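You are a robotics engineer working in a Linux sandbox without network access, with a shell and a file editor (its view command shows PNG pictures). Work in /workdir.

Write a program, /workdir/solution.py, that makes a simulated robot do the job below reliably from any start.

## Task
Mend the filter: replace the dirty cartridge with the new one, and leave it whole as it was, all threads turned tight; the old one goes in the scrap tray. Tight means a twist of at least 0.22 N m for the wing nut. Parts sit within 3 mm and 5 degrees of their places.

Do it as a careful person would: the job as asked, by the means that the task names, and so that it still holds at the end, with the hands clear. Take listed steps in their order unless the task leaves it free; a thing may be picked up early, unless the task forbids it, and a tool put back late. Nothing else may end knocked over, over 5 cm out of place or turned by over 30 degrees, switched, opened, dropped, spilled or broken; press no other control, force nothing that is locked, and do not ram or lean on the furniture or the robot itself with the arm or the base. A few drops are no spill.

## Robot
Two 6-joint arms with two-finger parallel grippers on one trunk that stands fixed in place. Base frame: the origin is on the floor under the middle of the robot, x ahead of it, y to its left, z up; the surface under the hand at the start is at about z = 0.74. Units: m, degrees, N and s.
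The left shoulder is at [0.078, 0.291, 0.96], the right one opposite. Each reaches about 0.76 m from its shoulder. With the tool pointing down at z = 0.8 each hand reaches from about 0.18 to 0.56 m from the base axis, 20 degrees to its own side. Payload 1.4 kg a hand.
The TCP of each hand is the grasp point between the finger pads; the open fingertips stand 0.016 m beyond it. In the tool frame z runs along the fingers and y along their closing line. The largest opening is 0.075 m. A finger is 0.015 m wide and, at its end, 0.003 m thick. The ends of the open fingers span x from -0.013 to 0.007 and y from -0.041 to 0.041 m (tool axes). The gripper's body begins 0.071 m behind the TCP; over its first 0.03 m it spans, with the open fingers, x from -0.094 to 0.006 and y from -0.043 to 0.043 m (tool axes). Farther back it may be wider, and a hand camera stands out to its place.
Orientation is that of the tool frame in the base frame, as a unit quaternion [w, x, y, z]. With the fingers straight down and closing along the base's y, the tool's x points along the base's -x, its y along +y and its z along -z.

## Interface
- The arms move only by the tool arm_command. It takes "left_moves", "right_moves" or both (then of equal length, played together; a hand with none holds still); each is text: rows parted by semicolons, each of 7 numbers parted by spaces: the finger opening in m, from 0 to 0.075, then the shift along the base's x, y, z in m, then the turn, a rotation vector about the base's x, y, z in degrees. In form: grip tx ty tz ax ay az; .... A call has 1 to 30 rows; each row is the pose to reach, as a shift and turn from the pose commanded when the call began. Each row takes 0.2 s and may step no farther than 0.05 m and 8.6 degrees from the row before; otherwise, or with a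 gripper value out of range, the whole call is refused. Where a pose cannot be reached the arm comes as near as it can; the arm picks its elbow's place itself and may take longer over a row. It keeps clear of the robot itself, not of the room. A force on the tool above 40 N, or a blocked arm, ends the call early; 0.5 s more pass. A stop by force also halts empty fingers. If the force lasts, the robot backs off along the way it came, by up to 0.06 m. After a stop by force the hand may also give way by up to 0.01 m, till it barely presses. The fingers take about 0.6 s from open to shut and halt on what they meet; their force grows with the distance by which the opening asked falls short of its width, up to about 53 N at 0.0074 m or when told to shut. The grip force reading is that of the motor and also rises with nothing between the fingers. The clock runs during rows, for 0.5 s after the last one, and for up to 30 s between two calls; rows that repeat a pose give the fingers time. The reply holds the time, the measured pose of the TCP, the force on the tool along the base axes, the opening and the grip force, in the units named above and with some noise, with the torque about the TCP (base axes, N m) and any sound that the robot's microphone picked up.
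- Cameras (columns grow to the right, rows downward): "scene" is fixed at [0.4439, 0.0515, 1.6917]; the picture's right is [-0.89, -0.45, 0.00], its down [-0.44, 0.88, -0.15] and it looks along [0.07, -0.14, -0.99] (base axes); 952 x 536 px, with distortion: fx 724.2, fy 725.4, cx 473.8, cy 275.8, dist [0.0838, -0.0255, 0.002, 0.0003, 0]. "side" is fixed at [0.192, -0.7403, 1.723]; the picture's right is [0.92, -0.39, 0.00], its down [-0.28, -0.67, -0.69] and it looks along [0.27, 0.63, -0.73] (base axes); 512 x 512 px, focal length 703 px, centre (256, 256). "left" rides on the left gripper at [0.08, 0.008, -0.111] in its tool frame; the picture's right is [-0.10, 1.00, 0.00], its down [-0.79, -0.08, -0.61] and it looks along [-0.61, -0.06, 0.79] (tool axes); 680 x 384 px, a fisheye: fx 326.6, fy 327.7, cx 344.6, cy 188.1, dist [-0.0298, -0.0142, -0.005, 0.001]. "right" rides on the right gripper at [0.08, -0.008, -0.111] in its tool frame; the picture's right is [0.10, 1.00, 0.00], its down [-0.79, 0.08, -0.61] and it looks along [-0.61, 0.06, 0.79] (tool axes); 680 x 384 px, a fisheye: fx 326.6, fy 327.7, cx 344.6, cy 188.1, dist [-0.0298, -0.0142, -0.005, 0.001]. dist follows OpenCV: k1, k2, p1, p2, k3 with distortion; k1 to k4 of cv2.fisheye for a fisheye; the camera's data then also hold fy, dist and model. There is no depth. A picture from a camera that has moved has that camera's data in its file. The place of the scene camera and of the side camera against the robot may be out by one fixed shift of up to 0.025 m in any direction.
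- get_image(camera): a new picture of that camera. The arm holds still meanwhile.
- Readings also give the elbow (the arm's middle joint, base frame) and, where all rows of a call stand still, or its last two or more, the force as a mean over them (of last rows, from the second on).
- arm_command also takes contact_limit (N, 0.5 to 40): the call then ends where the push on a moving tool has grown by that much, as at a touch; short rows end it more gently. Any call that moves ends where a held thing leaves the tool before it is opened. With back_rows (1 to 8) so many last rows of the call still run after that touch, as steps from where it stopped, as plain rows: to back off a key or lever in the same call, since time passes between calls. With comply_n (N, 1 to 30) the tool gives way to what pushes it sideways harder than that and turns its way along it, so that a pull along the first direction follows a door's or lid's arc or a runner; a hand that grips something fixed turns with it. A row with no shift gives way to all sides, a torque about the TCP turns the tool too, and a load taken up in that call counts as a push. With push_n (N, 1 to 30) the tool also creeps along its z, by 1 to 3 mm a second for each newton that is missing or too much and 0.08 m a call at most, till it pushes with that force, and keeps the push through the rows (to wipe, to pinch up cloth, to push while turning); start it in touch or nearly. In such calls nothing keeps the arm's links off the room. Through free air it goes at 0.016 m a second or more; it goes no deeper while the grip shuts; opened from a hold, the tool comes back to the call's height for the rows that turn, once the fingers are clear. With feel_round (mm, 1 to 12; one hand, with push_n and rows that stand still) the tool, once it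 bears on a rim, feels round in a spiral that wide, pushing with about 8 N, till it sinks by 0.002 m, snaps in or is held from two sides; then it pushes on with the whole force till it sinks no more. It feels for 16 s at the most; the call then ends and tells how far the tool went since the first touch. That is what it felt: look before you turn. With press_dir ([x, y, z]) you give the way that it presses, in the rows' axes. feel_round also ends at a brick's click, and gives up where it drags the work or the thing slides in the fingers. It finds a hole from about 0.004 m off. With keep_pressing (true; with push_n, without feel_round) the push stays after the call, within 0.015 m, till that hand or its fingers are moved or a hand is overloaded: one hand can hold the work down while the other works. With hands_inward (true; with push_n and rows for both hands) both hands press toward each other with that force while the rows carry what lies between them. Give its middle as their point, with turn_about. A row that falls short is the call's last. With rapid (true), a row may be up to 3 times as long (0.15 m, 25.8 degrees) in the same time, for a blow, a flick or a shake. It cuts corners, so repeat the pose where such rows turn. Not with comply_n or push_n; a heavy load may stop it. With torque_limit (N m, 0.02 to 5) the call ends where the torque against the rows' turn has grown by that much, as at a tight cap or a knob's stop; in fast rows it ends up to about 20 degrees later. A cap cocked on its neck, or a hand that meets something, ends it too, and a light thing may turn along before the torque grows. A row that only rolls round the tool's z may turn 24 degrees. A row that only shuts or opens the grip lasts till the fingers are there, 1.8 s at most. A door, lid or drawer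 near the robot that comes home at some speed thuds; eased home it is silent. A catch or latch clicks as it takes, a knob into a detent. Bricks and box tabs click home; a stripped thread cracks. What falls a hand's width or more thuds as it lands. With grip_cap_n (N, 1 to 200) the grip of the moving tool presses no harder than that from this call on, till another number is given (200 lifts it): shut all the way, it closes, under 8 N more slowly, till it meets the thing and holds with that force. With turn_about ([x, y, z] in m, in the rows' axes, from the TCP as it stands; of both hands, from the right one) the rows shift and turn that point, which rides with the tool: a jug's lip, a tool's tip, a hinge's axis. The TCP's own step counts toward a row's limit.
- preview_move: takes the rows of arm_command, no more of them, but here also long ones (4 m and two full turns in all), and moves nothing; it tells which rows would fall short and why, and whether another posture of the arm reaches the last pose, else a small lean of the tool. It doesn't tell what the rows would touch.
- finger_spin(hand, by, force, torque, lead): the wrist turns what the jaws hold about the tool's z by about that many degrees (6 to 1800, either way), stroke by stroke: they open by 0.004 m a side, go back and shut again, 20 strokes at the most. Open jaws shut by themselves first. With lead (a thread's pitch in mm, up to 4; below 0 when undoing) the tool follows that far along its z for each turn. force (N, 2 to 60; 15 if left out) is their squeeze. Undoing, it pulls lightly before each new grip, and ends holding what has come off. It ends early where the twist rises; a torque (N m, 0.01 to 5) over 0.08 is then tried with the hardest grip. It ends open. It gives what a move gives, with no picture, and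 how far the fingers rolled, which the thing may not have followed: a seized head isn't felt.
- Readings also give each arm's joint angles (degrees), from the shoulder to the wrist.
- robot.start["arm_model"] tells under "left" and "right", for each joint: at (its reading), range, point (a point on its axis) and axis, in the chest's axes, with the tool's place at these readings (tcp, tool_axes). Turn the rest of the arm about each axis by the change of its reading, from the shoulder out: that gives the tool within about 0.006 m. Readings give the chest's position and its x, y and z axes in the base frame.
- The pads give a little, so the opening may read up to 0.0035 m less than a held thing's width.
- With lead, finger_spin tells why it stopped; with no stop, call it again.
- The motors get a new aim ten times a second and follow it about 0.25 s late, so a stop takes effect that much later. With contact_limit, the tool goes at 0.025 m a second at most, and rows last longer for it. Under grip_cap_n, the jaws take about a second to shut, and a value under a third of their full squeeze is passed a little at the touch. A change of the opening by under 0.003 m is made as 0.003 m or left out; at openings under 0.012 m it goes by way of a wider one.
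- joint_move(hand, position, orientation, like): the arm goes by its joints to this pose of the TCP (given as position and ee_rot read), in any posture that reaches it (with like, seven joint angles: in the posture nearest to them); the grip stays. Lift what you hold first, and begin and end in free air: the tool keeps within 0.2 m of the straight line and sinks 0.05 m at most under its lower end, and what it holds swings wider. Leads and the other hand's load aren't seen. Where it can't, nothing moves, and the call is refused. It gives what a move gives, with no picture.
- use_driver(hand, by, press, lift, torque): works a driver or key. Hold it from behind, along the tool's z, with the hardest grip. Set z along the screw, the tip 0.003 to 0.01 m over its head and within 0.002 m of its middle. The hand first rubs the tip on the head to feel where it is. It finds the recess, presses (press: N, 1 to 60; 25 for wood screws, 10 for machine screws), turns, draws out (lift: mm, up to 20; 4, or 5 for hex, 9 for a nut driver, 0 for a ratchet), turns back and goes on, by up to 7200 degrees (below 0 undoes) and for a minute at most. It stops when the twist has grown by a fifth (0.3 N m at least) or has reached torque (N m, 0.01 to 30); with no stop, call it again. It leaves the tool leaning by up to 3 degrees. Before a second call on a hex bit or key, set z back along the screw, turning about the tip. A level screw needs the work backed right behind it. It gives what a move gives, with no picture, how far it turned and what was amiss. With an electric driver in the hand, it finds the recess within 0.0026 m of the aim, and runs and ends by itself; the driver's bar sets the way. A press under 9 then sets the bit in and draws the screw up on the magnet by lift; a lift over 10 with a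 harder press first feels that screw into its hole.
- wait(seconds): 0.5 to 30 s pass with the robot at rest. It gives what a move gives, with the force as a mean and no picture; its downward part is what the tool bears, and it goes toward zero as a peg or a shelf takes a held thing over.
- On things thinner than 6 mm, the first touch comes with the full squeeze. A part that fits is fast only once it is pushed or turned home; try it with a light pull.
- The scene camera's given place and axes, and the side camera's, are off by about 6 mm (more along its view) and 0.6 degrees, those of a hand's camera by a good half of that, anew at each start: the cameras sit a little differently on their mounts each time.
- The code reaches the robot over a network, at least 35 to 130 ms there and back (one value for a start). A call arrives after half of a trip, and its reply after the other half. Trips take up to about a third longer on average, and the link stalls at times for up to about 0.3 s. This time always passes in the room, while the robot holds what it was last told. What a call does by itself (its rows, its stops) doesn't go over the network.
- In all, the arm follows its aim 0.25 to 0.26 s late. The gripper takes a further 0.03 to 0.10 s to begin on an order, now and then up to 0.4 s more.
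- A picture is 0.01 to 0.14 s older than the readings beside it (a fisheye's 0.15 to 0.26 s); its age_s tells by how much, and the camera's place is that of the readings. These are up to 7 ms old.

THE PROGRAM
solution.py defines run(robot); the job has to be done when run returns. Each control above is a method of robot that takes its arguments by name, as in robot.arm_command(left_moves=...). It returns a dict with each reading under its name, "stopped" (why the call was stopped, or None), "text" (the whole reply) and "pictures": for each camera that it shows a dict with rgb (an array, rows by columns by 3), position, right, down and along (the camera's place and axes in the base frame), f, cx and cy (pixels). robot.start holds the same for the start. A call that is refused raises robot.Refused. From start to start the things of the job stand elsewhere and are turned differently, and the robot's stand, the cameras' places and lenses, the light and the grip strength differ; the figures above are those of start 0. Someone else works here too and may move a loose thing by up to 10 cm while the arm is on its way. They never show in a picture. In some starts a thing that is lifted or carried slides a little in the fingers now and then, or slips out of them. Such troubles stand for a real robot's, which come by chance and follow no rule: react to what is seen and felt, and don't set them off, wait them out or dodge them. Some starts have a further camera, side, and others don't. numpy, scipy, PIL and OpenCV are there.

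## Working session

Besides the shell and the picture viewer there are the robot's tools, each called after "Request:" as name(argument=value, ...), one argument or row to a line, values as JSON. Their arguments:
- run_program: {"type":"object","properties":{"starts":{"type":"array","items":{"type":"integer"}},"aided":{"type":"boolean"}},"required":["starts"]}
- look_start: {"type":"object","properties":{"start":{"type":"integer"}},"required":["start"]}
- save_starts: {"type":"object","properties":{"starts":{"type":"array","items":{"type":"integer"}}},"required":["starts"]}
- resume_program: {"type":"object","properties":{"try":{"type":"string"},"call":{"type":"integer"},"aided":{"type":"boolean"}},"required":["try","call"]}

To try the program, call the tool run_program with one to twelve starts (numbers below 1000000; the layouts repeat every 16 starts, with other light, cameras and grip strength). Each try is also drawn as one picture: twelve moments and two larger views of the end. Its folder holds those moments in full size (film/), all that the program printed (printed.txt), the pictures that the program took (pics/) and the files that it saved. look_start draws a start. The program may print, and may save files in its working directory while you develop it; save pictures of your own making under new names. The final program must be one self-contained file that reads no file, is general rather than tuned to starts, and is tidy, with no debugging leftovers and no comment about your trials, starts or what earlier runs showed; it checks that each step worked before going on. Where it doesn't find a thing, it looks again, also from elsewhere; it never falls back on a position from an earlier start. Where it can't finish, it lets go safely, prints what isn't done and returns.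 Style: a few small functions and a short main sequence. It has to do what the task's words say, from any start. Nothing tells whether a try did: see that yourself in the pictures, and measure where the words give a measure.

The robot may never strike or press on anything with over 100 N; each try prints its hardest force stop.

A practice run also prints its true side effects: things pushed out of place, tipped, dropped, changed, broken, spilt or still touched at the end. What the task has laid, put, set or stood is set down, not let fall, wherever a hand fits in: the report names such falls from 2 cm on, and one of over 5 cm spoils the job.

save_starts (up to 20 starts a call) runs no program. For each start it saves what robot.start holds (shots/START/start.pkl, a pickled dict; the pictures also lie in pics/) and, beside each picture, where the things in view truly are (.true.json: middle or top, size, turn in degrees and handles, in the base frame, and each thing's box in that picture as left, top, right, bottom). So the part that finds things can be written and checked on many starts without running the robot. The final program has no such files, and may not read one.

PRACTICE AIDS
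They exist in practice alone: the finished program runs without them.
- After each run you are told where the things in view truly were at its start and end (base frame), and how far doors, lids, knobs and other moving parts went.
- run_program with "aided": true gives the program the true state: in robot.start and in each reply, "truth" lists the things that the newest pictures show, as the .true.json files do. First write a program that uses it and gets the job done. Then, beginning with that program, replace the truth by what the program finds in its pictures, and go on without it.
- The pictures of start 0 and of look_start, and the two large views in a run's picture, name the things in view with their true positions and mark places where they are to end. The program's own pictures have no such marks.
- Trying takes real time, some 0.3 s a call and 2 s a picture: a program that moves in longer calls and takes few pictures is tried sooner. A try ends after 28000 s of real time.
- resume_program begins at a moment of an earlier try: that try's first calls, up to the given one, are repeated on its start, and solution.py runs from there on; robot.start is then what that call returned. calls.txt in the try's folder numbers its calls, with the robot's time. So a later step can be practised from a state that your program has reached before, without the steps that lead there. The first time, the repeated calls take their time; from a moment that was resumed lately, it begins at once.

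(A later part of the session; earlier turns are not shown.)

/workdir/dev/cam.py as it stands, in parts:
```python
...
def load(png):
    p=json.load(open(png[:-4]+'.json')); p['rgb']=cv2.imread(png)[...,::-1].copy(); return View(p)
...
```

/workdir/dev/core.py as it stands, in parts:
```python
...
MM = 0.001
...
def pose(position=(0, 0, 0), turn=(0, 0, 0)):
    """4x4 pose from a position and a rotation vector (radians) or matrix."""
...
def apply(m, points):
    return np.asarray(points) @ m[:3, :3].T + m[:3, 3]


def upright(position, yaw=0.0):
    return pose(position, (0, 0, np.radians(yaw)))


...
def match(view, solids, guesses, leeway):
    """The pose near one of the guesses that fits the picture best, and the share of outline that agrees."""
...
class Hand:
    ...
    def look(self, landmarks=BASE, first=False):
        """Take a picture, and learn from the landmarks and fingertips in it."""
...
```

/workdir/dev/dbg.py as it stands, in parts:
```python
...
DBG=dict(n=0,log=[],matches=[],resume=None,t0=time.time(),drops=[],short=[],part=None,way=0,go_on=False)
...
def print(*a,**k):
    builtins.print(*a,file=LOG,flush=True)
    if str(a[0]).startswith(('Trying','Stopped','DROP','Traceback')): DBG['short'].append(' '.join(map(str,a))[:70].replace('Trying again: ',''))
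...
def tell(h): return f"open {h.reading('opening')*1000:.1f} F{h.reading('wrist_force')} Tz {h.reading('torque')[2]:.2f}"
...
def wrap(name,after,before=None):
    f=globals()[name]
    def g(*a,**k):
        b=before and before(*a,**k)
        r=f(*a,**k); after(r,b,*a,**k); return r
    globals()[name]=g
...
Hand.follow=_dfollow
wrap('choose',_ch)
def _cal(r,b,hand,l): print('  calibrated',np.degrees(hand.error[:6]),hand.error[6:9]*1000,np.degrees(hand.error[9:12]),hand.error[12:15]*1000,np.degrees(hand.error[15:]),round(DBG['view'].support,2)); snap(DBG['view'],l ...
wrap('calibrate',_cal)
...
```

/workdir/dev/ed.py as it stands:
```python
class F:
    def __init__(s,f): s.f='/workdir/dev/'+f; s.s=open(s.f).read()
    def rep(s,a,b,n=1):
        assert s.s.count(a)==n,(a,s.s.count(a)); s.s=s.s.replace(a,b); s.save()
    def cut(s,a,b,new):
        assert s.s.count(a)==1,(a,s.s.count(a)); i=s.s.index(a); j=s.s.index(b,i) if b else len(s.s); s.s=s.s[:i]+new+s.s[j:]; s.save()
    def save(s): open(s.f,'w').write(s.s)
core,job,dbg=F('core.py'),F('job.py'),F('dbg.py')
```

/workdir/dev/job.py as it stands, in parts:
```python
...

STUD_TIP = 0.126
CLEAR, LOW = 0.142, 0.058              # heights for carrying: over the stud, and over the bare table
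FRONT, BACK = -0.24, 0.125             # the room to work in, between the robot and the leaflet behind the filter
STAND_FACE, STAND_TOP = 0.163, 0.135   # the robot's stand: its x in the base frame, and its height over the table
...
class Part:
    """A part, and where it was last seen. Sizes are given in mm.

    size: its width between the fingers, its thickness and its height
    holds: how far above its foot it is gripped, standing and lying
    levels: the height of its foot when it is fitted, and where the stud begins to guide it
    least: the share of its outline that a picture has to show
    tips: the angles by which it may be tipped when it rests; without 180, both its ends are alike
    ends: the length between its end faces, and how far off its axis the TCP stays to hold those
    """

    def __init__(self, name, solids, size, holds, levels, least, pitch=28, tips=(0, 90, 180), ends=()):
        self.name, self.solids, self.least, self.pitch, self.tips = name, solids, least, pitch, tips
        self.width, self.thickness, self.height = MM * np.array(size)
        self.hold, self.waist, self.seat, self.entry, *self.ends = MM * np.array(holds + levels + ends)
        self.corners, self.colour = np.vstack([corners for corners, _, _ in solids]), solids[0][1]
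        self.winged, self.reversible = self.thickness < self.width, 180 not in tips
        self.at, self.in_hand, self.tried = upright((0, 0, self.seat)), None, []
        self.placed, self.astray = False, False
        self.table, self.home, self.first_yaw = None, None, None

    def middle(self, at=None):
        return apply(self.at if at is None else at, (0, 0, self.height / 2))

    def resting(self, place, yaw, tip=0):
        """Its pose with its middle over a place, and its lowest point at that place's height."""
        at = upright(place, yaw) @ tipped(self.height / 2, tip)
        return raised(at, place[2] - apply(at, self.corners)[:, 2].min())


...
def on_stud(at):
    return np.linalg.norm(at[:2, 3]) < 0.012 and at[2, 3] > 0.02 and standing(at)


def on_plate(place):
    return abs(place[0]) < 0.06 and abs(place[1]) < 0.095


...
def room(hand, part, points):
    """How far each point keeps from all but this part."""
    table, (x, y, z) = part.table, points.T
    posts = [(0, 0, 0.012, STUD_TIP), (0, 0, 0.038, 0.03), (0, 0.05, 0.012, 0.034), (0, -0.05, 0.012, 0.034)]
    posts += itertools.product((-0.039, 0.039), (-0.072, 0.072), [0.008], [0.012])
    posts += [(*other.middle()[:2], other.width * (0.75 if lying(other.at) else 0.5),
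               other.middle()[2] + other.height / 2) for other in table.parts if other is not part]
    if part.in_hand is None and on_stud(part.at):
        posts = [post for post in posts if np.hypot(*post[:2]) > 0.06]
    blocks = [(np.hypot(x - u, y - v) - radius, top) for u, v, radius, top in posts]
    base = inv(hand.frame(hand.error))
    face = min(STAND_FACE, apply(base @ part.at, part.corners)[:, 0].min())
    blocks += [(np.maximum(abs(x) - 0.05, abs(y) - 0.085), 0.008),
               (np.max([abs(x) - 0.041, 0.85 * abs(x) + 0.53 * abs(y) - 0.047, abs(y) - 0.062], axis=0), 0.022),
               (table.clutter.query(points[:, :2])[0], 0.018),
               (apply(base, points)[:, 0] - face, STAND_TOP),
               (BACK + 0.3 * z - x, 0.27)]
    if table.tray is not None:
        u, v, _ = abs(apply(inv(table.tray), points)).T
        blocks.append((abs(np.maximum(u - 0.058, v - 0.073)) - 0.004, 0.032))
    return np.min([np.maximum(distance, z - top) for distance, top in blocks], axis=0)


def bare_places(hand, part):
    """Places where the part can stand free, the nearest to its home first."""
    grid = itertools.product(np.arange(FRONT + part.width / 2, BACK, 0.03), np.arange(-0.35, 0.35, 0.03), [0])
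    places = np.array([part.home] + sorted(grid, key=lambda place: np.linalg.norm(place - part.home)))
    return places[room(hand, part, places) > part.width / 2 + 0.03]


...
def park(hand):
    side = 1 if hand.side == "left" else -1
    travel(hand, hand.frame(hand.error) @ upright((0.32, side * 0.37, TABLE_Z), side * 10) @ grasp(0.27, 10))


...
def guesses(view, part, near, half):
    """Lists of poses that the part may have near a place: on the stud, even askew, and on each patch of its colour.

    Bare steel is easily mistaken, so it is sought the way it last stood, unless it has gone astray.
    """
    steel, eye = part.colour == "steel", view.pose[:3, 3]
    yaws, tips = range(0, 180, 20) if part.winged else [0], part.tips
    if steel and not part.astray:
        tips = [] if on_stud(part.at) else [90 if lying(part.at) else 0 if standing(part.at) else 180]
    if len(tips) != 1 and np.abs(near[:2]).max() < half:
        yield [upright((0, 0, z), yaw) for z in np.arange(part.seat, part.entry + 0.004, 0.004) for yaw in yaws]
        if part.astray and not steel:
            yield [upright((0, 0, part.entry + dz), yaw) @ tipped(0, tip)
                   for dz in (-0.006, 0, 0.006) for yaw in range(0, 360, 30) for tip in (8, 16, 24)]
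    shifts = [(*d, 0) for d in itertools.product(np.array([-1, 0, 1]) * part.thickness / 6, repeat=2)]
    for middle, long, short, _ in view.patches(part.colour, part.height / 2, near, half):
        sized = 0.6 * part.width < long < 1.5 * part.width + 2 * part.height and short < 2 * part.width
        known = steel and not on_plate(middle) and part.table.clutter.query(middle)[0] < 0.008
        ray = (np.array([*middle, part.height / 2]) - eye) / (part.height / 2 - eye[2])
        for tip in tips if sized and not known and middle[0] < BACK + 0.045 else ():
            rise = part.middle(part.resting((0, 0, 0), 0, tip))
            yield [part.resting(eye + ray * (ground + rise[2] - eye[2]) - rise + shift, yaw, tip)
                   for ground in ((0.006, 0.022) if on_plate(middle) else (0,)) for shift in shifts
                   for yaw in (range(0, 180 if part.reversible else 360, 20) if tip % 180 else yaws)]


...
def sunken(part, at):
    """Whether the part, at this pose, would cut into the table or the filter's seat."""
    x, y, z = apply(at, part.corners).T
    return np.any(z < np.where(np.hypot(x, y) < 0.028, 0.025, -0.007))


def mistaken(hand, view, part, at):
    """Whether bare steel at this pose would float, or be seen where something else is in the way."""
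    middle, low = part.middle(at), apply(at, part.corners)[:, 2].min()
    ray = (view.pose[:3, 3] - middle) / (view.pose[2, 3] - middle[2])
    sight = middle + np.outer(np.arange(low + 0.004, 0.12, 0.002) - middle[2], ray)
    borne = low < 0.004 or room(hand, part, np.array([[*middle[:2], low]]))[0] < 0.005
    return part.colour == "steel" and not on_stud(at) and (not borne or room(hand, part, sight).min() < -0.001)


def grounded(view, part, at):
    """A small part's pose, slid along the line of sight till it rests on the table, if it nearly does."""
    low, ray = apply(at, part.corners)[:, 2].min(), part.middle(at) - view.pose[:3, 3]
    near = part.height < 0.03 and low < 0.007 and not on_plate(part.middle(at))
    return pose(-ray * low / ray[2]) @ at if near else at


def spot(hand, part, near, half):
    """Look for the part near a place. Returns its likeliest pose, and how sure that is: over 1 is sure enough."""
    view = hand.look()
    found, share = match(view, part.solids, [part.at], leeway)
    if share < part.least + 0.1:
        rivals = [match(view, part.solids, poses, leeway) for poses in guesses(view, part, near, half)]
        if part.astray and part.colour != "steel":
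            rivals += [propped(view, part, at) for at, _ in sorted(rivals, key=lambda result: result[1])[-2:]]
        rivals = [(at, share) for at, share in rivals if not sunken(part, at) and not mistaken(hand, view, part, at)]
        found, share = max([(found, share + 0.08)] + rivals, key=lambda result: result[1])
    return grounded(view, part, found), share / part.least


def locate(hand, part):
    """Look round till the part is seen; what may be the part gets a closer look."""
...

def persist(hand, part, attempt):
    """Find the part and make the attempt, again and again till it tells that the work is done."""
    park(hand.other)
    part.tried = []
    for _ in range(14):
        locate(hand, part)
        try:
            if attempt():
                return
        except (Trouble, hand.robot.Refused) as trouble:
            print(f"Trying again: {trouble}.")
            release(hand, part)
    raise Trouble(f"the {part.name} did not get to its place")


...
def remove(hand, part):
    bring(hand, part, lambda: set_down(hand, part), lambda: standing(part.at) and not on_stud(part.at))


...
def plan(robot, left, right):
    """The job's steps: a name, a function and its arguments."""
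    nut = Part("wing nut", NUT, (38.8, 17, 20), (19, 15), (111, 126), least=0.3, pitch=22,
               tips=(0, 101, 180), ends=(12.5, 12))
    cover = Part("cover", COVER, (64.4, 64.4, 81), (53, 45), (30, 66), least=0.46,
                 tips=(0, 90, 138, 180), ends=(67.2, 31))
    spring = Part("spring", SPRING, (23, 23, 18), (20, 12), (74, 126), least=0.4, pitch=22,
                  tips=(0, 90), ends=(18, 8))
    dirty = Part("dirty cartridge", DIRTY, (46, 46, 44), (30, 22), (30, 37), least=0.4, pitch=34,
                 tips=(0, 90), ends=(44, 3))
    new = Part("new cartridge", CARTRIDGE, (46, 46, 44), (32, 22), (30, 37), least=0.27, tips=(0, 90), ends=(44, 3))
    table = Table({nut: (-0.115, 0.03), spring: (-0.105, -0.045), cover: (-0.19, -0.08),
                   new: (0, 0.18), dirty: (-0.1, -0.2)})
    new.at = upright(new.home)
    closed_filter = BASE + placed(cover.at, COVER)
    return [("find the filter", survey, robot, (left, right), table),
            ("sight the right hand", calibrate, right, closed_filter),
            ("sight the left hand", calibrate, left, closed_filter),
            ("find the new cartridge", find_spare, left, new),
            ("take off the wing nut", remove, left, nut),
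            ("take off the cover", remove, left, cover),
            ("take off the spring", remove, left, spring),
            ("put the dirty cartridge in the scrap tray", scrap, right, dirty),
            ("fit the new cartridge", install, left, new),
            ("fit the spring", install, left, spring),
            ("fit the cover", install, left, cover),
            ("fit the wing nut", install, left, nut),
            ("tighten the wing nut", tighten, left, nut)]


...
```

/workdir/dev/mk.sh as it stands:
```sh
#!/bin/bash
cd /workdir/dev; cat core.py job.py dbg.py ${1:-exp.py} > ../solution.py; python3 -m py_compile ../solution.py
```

View /tmp/ends.png

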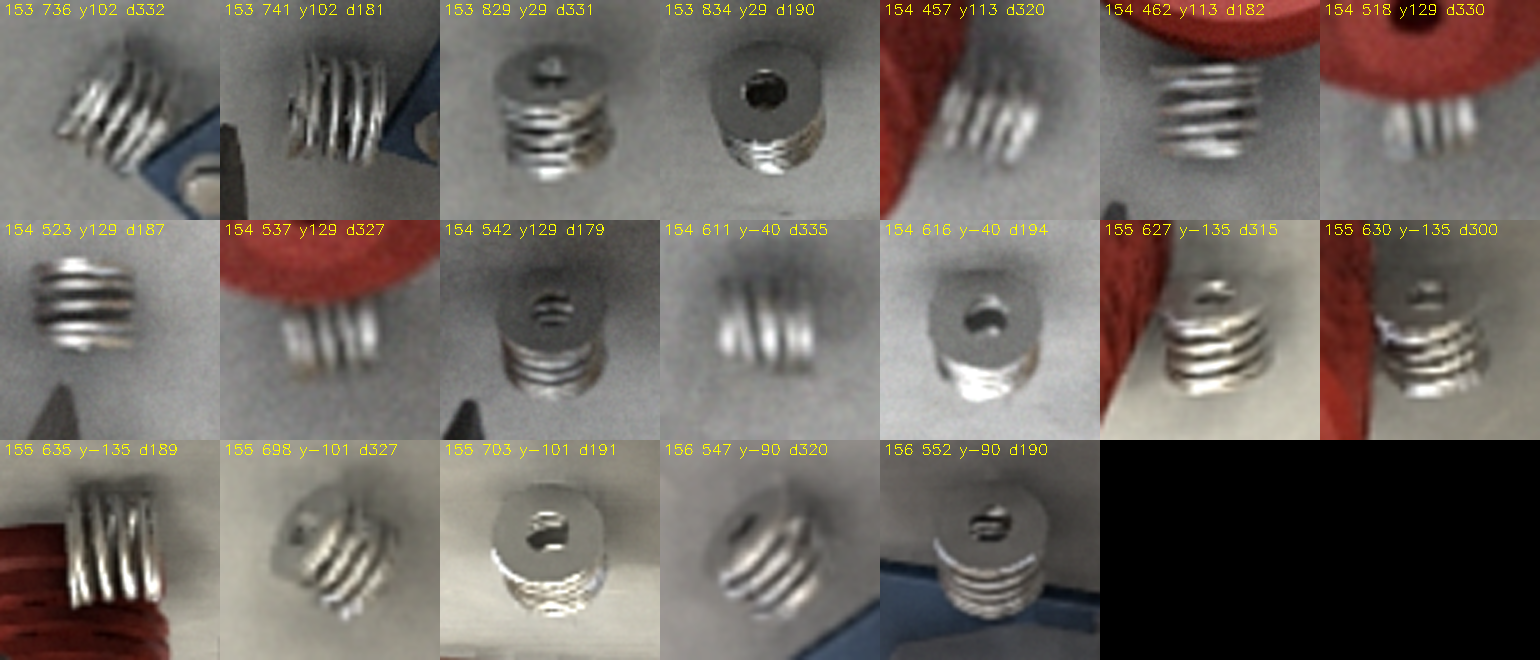

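```bash
cd /workdir/dev; python3 - <<'E'
exec(open('/workdir/dev/ed.py').read())
job.cut('def mistaken(','def grounded(','''def mistaken(hand, view, part, at):
    """Whether bare steel at this pose would float, cut into something else, or be hidden by it."""
    middle, corners = part.middle(at), apply(at, part.corners)
    low, ray = corners[:, 2].min(), (view.pose[:3, 3] - middle) / (view.pose[2, 3] - middle[2])
    sight = middle + np.outer(np.arange(low + 0.002, 0.12, 0.002) - middle[2], ray)
    borne = low < 0.004 or room(hand, part, np.array([[*middle[:2], low]]))[0] < 0.005
    free = room(hand, part, np.vstack([sight, corners])).min() > -0.003
    return part.colour == "steel" and not (borne and free) and at[2, 3] < part.seat - 0.005


''')
job.rep('''    levels: the height of its foot when it is fitted, and where the stud begins to guide it
''','''    levels: the height of its foot when it is fitted, and where the stud begins to guide it
    ledge: how far from the stud, and how high, it may come to stand on the parts below it
''')
job.rep('''tips=(0, 90, 180), ends=()):
        self.name, self.solids, self.least, self.pitch, self.tips = name, solids, least, pitch, tips
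''','''tips=(0, 90, 180), ends=(), ledge=()):
        self.name, self.solids, self.least, self.pitch, self.tips = name, solids, least, pitch, tips
        self.ledge = MM * np.array(ledge)
''')
job.rep('''        if part.astray and not steel:
''','''        if part.astray and len(part.ledge):
            yield [upright((0, 0, 0), yaw) @ pose((part.ledge[0], 0, part.ledge[1])) for yaw in range(0, 360, 15)]
        if part.astray and not steel:
''')
job.rep('tips=(0, 101, 180), ends=(12.5, 12))','tips=(0, 101, 180), ends=(12.5, 12), ledge=(22, 97))')
job.rep('tips=(0, 90), ends=(18, 8))','tips=(0, 90), ends=(18, 8), ledge=(18, 74))')
job.rep('''def persist(hand, part, attempt):
    """Find the part and make the attempt, again and again till it tells that the work is done."""
    park(hand.other)
    part.tried = []
    for _ in range(14):
        locate(hand, part)
        try:
''','''def make_room(hand, part):
    """Move taller parts away from beside this one; tells whether there were any."""
    def apart(place):
        return np.linalg.norm((place - part.middle())[:2])

    crowd = [other for other in part.table.parts if other.height > 1.4 * part.height and other.colour != "dark"
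             and not on_plate(other.middle()) and apart(other.middle()) < (other.width + part.width) / 2 + 0.03]
    for other in crowd:
        other.home = next((place for place in bare_places(hand, other) if apart(place) > 0.14), other.home)
        remove(hand, other)
    return bool(crowd)


def persist(hand, part, attempt):
    """Find the part and make the attempt, again and again till it tells that the work is done."""
    park(hand.other)
    part.tried = []
    for i in range(14):
        locate(hand, part)
        try:
            if i and not part.placed and make_room(hand, part):
                part.astray, part.tried = True, []
                locate(hand, part)
''')
dbg.rep("wrap('choose',_ch)","wrap('choose',_ch)\nwrap('make_room',lambda r,b,*a: r and print('  MADE ROOM'))")
E
time python3 /tmp/evalspot.py 032 spring; grep -n "ck 0\|ck 2" ../runs/032_start15[27]/log.txt ../runs/029_start12[16]/log.txt; grep -n "def persist" -A22 job.py
```

```text
standing ok 48 [0.48 0.55 0.57 0.61 0.69 0.72 0.79]
lying ok 6 [0.42 0.45 0.5  0.52 0.53 0.6  0.68]
wrong tilt 2 [0.45 0.46 0.48 0.52 0.55 0.58 0.59]
elsewhere 44 [0.08 0.29 0.36 0.42 0.45 0.55 0.63]
('152', 464, True, 180, 277, 0.63, 6.8, 89, [-140, -75, 12], [-138, -81, 9])
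('154', 792, True, 180, 88, 0.62, 130.0, 10, [-14, 13, 82], [-104, -45, 9])
('152', 462, True, 180, 277, 0.59, 3.6, 90, [-136, -80, 12], [-138, -81, 9])
('154', 682, True, 180, 120, 0.57, 179.5, 3, [-1, -17, 85], [-163, -6, 9])
('154', 611, True, 90, 278, 0.56, 10.4, 88, [-205, 46, 12], [-197, 40, 12])
('156', 642, True, 0, 124, 0.56, 111.4, 10, [-16, 7, 83], [-99, -4, 9])
('152', 466, True, 180, 277, 0.54, 6.7, 89, [-139, -75, 12], [-138, -81, 9])
('152', 482, True, 180, 274, 0.51, 11.2, 89, [-137, -92, 12], [-138, -81, 9])
('154', 457, True, 90, 275, 0.5, 8.0, 88, [-143, -62, 12], [-146, -70, 12])
('154', 518, True, 90, 274, 0.5, 209.1, 16, [10, -17, 81], [-147, -136, 12])
('155', 630, True, 90, 249, 0.5, 339.5, 0, [99, -295, 9], [-148, -62, 12])
('153', 890, True, 180, 277, 0.46, 8.5, 90, [-130, -145, 12], [-135, -139, 9])
('152', 484, True, 180, 274, 0.45, 160.2, 11, [-15, -8, 81], [-138, -81, 9])
('153', 708, True, 180, 122, 0.45, 3.5, 88, [-105, -45, 12], [-106, -46, 9])
lying [('153', 736, 277, 0.43, 6.6), ('153', 741, 147, 0.36, 131.5), ('153', 829, 276, 0.68, 1.4), ('153', 834, 87, 0.31, 320.4), ('154', 457, 275, 0.5, 8.0), ('154', 462, 193, 0.49, 1.7), ('154', 518, 274, 0.5, 209.1), ('154', 523, 197, 0.29, 301.5), ('154', 537, 281, 0.44, 10.0), ('154', 542, 116, 0.42, 165.8), ('154', 611, 278, 0.56, 10.4), ('154', 616, 85, 0.44, 170.3), ('155', 627, 274, 0.42, 1.6), ('155', 630, 249, 0.5, 339.5), ('155', 635, 80, 0.3, 159.3), ('155', 698, 274, 0.51, 1.4), ('155', 703, 84, 0.39, 263.5), ('156', 547, 279, 0.53, 0.7), ('156', 552, 115, 0.53, 0.2)]
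../runs/032_start152/log.txt:74:  ck 0 443
../runs/032_start157/log.txt:84:  ck 0 511
../runs/029_start121/log.txt:46:  ck 0 294
../runs/029_start121/log.txt:130:  ck 2 676
../runs/029_start126/log.txt:46:  ck 0 282
687:def persist(hand, part, attempt):
688-    """Find the part and make the attempt, again and again till it tells that the work is done."""
689-    park(hand.other)
690-    part.tried = []
691-    for i in range(14):
692-        locate(hand, part)
693-        try:
694-            if i and not part.placed and make_room(hand, part):
695-                part.astray, part.tried = True, []
696-                locate(hand, part)
697-            if attempt():
698-                return
699-        except (Trouble, hand.robot.Refused) as trouble:
700-            print(f"Trying again: {trouble}.")
701-            release(hand, part)
702-    raise Trouble(f"the {part.name} did not get to its place")
703-
704-
705-def bring(hand, part, put, there):
706-    """Pick the part up and put it, till it is seen to be there; failing that, the other hand sets it out first."""
707-    def attempt():
708-        if there() and part.placed:
709-            return True
real	1m35.785s
user	2m20.682s
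sys	0m1.027s
```

```bash
cd /workdir/dev; python3 - <<'E'
exec(open('/workdir/dev/ed.py').read())
job.rep('''    ledge: how far from the stud, and how high, it may come to stand on the parts below it
''','')
job.rep(', ends=(), ledge=()):',', ends=()):')
job.rep('''        self.ledge = MM * np.array(ledge)
''','')
job.rep('''        if part.astray and len(part.ledge):
            yield [upright((0, 0, 0), yaw) @ pose((part.ledge[0], 0, part.ledge[1])) for yaw in range(0, 360, 15)]
''','''        if part.astray and part.winged:
            yield [upright((0, 0, 0), yaw) @ pose(SHOULDER) for yaw in range(0, 360, 15)]
''')
job.rep('''STUD_TIP = 0.126
''','''STUD_TIP = 0.126
SHOULDER = 0.022, 0, 0.097             # a place on the fitted cover, beside its boss
''')
job.rep(', ledge=(22, 97))',')')
job.rep(', ledge=(18, 74))',')')
job.rep('not (borne and free) and at[2, 3] < part.seat - 0.005','not (borne and free or on_stud(at))')
job.rep('''    view = hand.look()
    found, share = match(view, part.solids, [part.at], leeway)
''','''    def possible(at):
        return not sunken(part, at) and not (part.colour == "steel" and mistaken(hand, view, part, at))

    view = hand.look()
    found, share = match(view, part.solids, [part.at], leeway)
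    share *= not part.astray or possible(found)
''')
job.rep('if not sunken(part, at) and not mistaken(hand, view, part, at)]','if possible(at)]')
job.rep('return part.colour == "steel" and not (borne and free or on_stud(at))','return not (borne and free or on_stud(at))')
job.rep('"""Whether bare steel at this pose would float,','"""Whether the part, at this pose, would float,')
job.rep('''on the stud, even askew, and on each patch of its colour.
''','''on or by the stud, and on each patch of its colour.
''')
E
cat > exp_resume.py <<'E'
DBG['resume']='@CK@'; DBG['last']=@LAST@
_plan2=plan
def plan(robot,left,right):
    steps=_plan2(robot,left,right)
    DBG['parts']['@PART@'].astray=True
    return steps
_holding=holding
def holding(hand,excess=0.004):
    r=_holding(hand,excess)
    if not r: print('     not holding',tell(hand),'span',hand.span)
    return r
E
cat > res.sh <<'E'
#!/bin/bash
# res.sh RUN_startK ckname last part
cd /workdir/dev; sed "s#@CK@#/workdir/runs/$1/$2.pkl#; s#@LAST@#$3#; s#@PART@#$4#" exp_resume.py > /tmp/exp_r.py; ./mk.sh /tmp/exp_r.py
python3 -c "import pickle;print('call',pickle.load(open('/workdir/runs/$1/$2.pkl','rb'))[1])"
E
chmod +x res.sh; ./res.sh 032_start157 ckd0 7 spring
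```

```text
call 511
```

Request:
resume_program(
  try="032_start157",
  call=511,
  aided=true,
)

```text
start 157: the program ran to its end; ended at 904 s after 81 calls; force stops 0; side effects: none; picture: runs/033_start157/film.png
truly, at the start (base frame, m): new cartridge middle [0.492, 0.25, 0.762], turned -61.0 degrees; finned filter cover middle [0.5, 0.05, 0.81], turned -90.0 degrees; wing nut middle [0.5, 0.05, 0.861], turned -90.0 degrees; scrap top [0.55, -0.18, 0.744], turned -90.0 degrees; front sprocket middle [0.28, 0.17, 0.748], turned -78.0 degrees; smallest silver gear middle [0.34, 0.29, 0.749], turned -94.0 degrees; scrap tray middle [0.55, -0.18, 0.756], turned -90.0 degrees
truly, at the end (base frame, m): new cartridge middle [0.492, 0.25, 0.762], turned -61.0 degrees; filter spring middle [0.401, 0.004, 0.749], turned 113.0 degrees; finned filter cover middle [0.311, -0.031, 0.78], turned 178.0 degrees; wing nut middle [0.385, 0.08, 0.75], turned -125.0 degrees; dirty cartridge middle [0.5, 0.05, 0.792], turned -91.0 degrees; scrap top [0.55, -0.18, 0.744], turned -90.0 degrees; smallest silver gear middle [0.34, 0.29, 0.749], turned -94.0 degrees; front sprocket middle [0.28, 0.17, 0.748], turned -78.0 degrees; scrap tray middle [0.55, -0.18, 0.756], turned -90.0 degrees
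0 notes; last: [] END 592 t 314
```

```bash
cd /workdir/dev; cut -c1-190 ../runs/033_start157/log.txt | head -20; ./res.sh 032_start152 ckd0 7 spring
```

```text
STEP 6 take off the spring call 511 t 255
  [514] spot spring [  0.3   0.5 102. ] yaw 0 tilt 0.2 share [0.47, 0.27, 0.24, 0.17] marks 0.60 true [-192.0, -26.0, 9.0, 75.0, 0] err [192.4  26.5 102. ] UNSURE
  [517] spot spring [-0.3  0.7 72.5] yaw -2 tilt 0.3 share [0.31, 0.21] marks 0.42 true [-192.0, -26.0, 9.0, 75.0, 0] err [191.8  26.7  72.5] UNSURE
  [520] spot spring [  0.2  -0.1 130.1] yaw 1 tilt 0.6 share [0.27, 0.22] marks 0.61 true [-192.0, -26.0, 9.0, 75.0, 0] err [192.2  25.9 130.1] UNSURE
  [523] spot spring None share [0.37, 0.31, 0.22, 0.07] marks 0.32 true [-192.0, -26.0, 9.0, 75.0, 0] UNSURE
  [526] spot spring [-137.6  -77.3   11.8] yaw 156 tilt 89.9 share [0.39, 0.32, 0.31, 0.3] marks 0.51 true [-192.0, -26.0, 9.0, 75.0, 0] err [ 46.2 -47.6   2.8] UNSURE
  [529] spot spring [-192.5  -26.1    0. ] yaw 3 tilt 0.0 share [0.64, 0.39, 0.39, 0.2] marks 0.59 true [-192.0, -26.0, 9.0, 75.0, 0] err [-0.5 -0.1  0. ] 
     # 530 preview_move ['every row is in reach']
  [530] chose [(0, 8)] at [-193.3  -22.    20.5] y-h -30 pitch 38 roll -0 w 23 room 9
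  [533] spot spring [-192.8  -26.9    0. ] yaw 5 tilt 0.0 share [0.58] marks 0.37 true [-192.0, -26.0, 9.0, 75.0, 0] err [-0.8 -0.9  0. ] 
  [553] hold spring [-193.   -26.9   15.3] yaw -79 tilt 1.7 share [0.65, 0.27] marks 0.21 true [-191.0, -26.0, 24.0, 75.0, 0] err [-2.1 -0.7  0.3] moved [-2.4 -0.1 -0.1 -0.2 -2.   0.4] open 
     # 554 preview_move ['every row is in reach']
  [554] chose [(0, 0)] at [-108.6  -41.5   18.9] y-h 0 pitch 36 roll -0 w 23 room 9
     via [[-194, -21, 161], [-132, -36, 161], [-132, -36, 77], [-109, -42, 77], [-109, -42, 59]] dz [-5.   3.   5.6  0.9  2.8]
  [560] hold spring [-104.2  -46.8   42.5] yaw -42 tilt 0.9 share [0.64, 0.63] marks 0.46 true [-104.0, -46.0, 52.0, 112.0, 1] err [-0.1 -0.9 -0.5] moved [-0.7  0.1  0.7  0.1  1.  -0.1] open
  [579] hold spring [-101.2  -47.3    0. ] yaw -42 tilt 2.3 share [0.48, 0.48] marks 0.32 true [-100.0, -46.0, 9.0, 113.0, 1] err [-1.4 -1.   0. ] moved [-0.2 -0.1 -0.1  0.2 -1.  -0.2] open 
  [584] let go spring at [-100.3  -47.7    0.8] tilt 2.5
  [588] spot spring [-99.5 -46.    0.5] yaw -39 tilt 2.5 share [0.67] marks 0.56 true [-99.0, -46.0, 9.0, 113.0, 0] err [-0.8  0.3  0.5] 
trail [[-3.0, -1.7, 0.0, 1.9, 2.8], [-1.9, -1.3, 0.0, 1.6, 2.2], [-6.3, -4.7, 0.0, 4.3, 5.6]]
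END 592 t 314
call 443
```

Request:
resume_program(
  try="032_start152",
  call=443,
  aided=true,
)

```text
start 152: the program ran to its end; ended at 752 s after 65 calls; force stops 0; side effects: none; picture: runs/034_start152/film.png
truly, at the start (base frame, m): new cartridge middle [0.53, 0.274, 0.762], turned -89.0 degrees; finned filter cover middle [0.5, 0.05, 0.81], turned -90.0 degrees; wing nut middle [0.5, 0.05, 0.861], turned -90.0 degrees; scrap top [0.55, -0.18, 0.744], turned -90.0 degrees; front sprocket middle [0.28, 0.17, 0.748], turned -78.0 degrees; smallest silver gear middle [0.34, 0.29, 0.749], turned -94.0 degrees; scrap tray middle [0.55, -0.18, 0.756], turned -90.0 degrees
truly, at the end (base frame, m): new cartridge middle [0.53, 0.274, 0.762], turned -89.0 degrees; filter spring middle [0.397, 0.004, 0.749], turned -23.0 degrees; finned filter cover middle [0.307, -0.028, 0.78], turned -113.0 degrees; wing nut middle [0.386, 0.079, 0.75], turned -124.0 degrees; dirty cartridge middle [0.5, 0.05, 0.792], turned -90.0 degrees; scrap top [0.55, -0.18, 0.744], turned -90.0 degrees; smallest silver gear middle [0.34, 0.29, 0.749], turned -94.0 degrees; front sprocket middle [0.28, 0.17, 0.748], turned -78.0 degrees; scrap tray middle [0.55, -0.18, 0.756], turned -90.0 degrees
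0 notes; last: [] END 508 t 280
```

```bash
cd /workdir/dev; cut -c1-190 ../runs/034_start152/log.txt | head -8; ./res.sh 029_start126 ckd0 5 "wing nut"
```

```text
STEP 6 take off the spring call 443 t 229
  [446] spot spring [-137.2  -81.1    0. ] yaw 1 tilt 0.0 share [0.77, 0.49, 0.2, 0.17] marks 0.60 true [-138.0, -81.0, 9.0, -21.0, 180] err [ 0.8 -0.1  0. ] 
     # 447 preview_move ['every row is in reach']
  [447] chose [(1, 1)] at [-139.   -79.1   23.3] y-h 0 pitch -5 roll 0 w 23 room -5
  [451] spot spring [-137.9  -81.1    0. ] yaw 6 tilt 0.1 share [0.44, 0.43, 0.22, 0.18] marks 0.56 true [-138.0, -81.0, 9.0, -21.0, 180] err [ 0.1 -0.1  0. ] 
  [468] hold spring [-137.6  -82.3   14.7] yaw -48 tilt 1.0 share [0.51, 0.48] marks 0.53 true [-137.0, -83.0, 22.0, -21.0, 180] err [-0.7  0.9  1.7] moved [-0.4 -0.  -3.3  0.  -0.7  0.1] op
     # 469 preview_move ['every row is in reach']
  [469] chose [(0, 0)] at [-106.4  -43.7   20.7] y-h 0 pitch -6 roll 0 w 23 room 11
call 282
```

```bash
cd /workdir/dev; python3 - <<'E'
exec(open('/workdir/dev/ed.py').read())
job.rep('''    for i in range(14):
        locate(hand, part)
        try:
            if i and not part.placed and''','''    for _ in range(14):
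        locate(hand, part)
        try:
            if not part.placed and''')
E
./res.sh 029_start126 ckd0 5 "wing nut"
```

```text
call 282
```

Request:
resume_program(
  try="029_start126",
  call=282,
  aided=true,
)

```text
start 126: the program ran to its end; ended at 558 s after 47 calls; force stops 0; side effects: none; picture: runs/035_start126/film.png
truly, at the start (base frame, m): new cartridge middle [0.525, 0.199, 0.762], turned -98.0 degrees; finned filter cover middle [0.5, 0.05, 0.81], turned -90.0 degrees; wing nut middle [0.5, 0.05, 0.861], turned -90.0 degrees; scrap top [0.55, -0.18, 0.744], turned -90.0 degrees; front sprocket middle [0.28, 0.17, 0.748], turned -78.0 degrees; smallest silver gear middle [0.34, 0.29, 0.749], turned -94.0 degrees; scrap tray middle [0.55, -0.18, 0.756], turned -90.0 degrees
truly, at the end (base frame, m): new cartridge middle [0.525, 0.199, 0.762], turned -98.0 degrees; finned filter cover middle [0.5, 0.05, 0.81], turned -90.0 degrees; wing nut middle [0.477, 0.054, 0.847], turned -83.0 degrees; scrap top [0.55, -0.18, 0.744], turned -90.0 degrees; smallest silver gear middle [0.34, 0.29, 0.749], turned -94.0 degrees; front sprocket middle [0.28, 0.17, 0.748], turned -78.0 degrees; scrap tray middle [0.55, -0.18, 0.756], turned -90.0 degrees
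30 notes; last: ['Stopped: the wing nut did not get to its place. Not done: take off the'] END 329 t 213
```

```bash
cd /workdir/runs; cut -c1-190 035_start126/log.txt | head -8; ls 035_start126/*.jpg | head -3
```

```text
STEP 4 take off the wing nut call 282 t 159
  [285] spot wing nut [-19.5   3.1  94.7] yaw -172 tilt 2.7 share [0.62, 0.58, 0.22, 0.22] marks 0.57 true [-23.0, 4.0, 107.0, -83.0, 0] err [ 3.2 -1.3 -2.3] 
Trying again: the left hand has no room for the wing nut.
  [288] spot wing nut [-20.9   3.7  94.3] yaw -172 tilt 2.4 share [0.64] marks 0.50 true [-23.0, 4.0, 107.0, -83.0, 0] err [ 1.8 -0.6 -2.7] 
Trying again: the left hand has no room for the wing nut.
  [289] spot wing nut [-20.9   3.7  94.2] yaw -172 tilt 2.5 share [0.62] marks 0.49 true [-23.0, 4.0, 107.0, -83.0, 0] err [ 1.9 -0.6 -2.8] 
Trying again: the left hand has no room for the wing nut.
  [290] spot wing nut [-20.8   3.8  94.1] yaw -172 tilt 2.4 share [0.63] marks 0.49 true [-23.0, 4.0, 107.0, -83.0, 0] err [ 1.9 -0.5 -2.9] 
035_start126/d0285_spot_wing.jpg
035_start126/d0288_spot_wing.jpg
035_start126/d0289_spot_wing.jpg
```

```bash
cd /workdir/dev; python3 - <<'E'
exec(open('/workdir/dev/ed.py').read())
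job.rep('if part.in_hand is None and on_stud(part.at):','if part.in_hand is None and (on_stud(part.at) or part.at[2, 3] > SHOULDER[2] - 0.008):')
E
./res.sh 029_start126 ckd0 5 "wing nut"
```

```text
call 282
```

Request:
resume_program(
  try="029_start126",
  call=282,
  aided=true,
)

```text
start 126: the program ran to its end; ended at 593 s after 62 calls; force stops 0; side effects: none; picture: runs/036_start126/film.png
truly, at the start (base frame, m): new cartridge middle [0.525, 0.199, 0.762], turned -98.0 degrees; finned filter cover middle [0.5, 0.05, 0.81], turned -90.0 degrees; wing nut middle [0.5, 0.05, 0.861], turned -90.0 degrees; scrap top [0.55, -0.18, 0.744], turned -90.0 degrees; front sprocket middle [0.28, 0.17, 0.748], turned -78.0 degrees; smallest silver gear middle [0.34, 0.29, 0.749], turned -94.0 degrees; scrap tray middle [0.55, -0.18, 0.756], turned -90.0 degrees
truly, at the end (base frame, m): new cartridge middle [0.525, 0.199, 0.762], turned -98.0 degrees; finned filter cover middle [0.5, 0.05, 0.81], turned -90.0 degrees; wing nut middle [0.384, 0.08, 0.75], turned -124.0 degrees; scrap top [0.55, -0.18, 0.744], turned -90.0 degrees; smallest silver gear middle [0.34, 0.29, 0.749], turned -94.0 degrees; front sprocket middle [0.28, 0.17, 0.748], turned -78.0 degrees; scrap tray middle [0.55, -0.18, 0.756], turned -90.0 degrees
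0 notes; last: [] END 344 t 53
```

```bash
cd /workdir/dev
cat > exp_all.py <<'E'
def _setup():
    rng=DBG['rng']; ds=[]
    for name,step,p,lo,hi in [('wing nut',4,0.5,0.04,0.22),('cover',5,0.2,0.03,0.4),('spring',6,0.7,0.06,0.25),('dirty cartridge',7,0.2,0.05,0.4),('new cartridge',8,0.2,0.03,0.4),('spring',9,0.7,0.02,0.26),('cover',10,0.2,0.03,0.4),('wing nut',11,0.5,0.02,0.26)]:
        if rng.random()<p:
            w=rng.uniform(lo,hi)
            ds.append((name,step,lambda way,at,w=w: way>w and at[2,3]>0.008 and not (np.linalg.norm(at[:2,3])<0.006 and at[2,3]<0.13)))
    DBG['drops']=ds; print('drops',[d[:2] for d in ds])
DBG['setup']=_setup
E
./mk.sh exp_all.py
```

```text
(no output)
```

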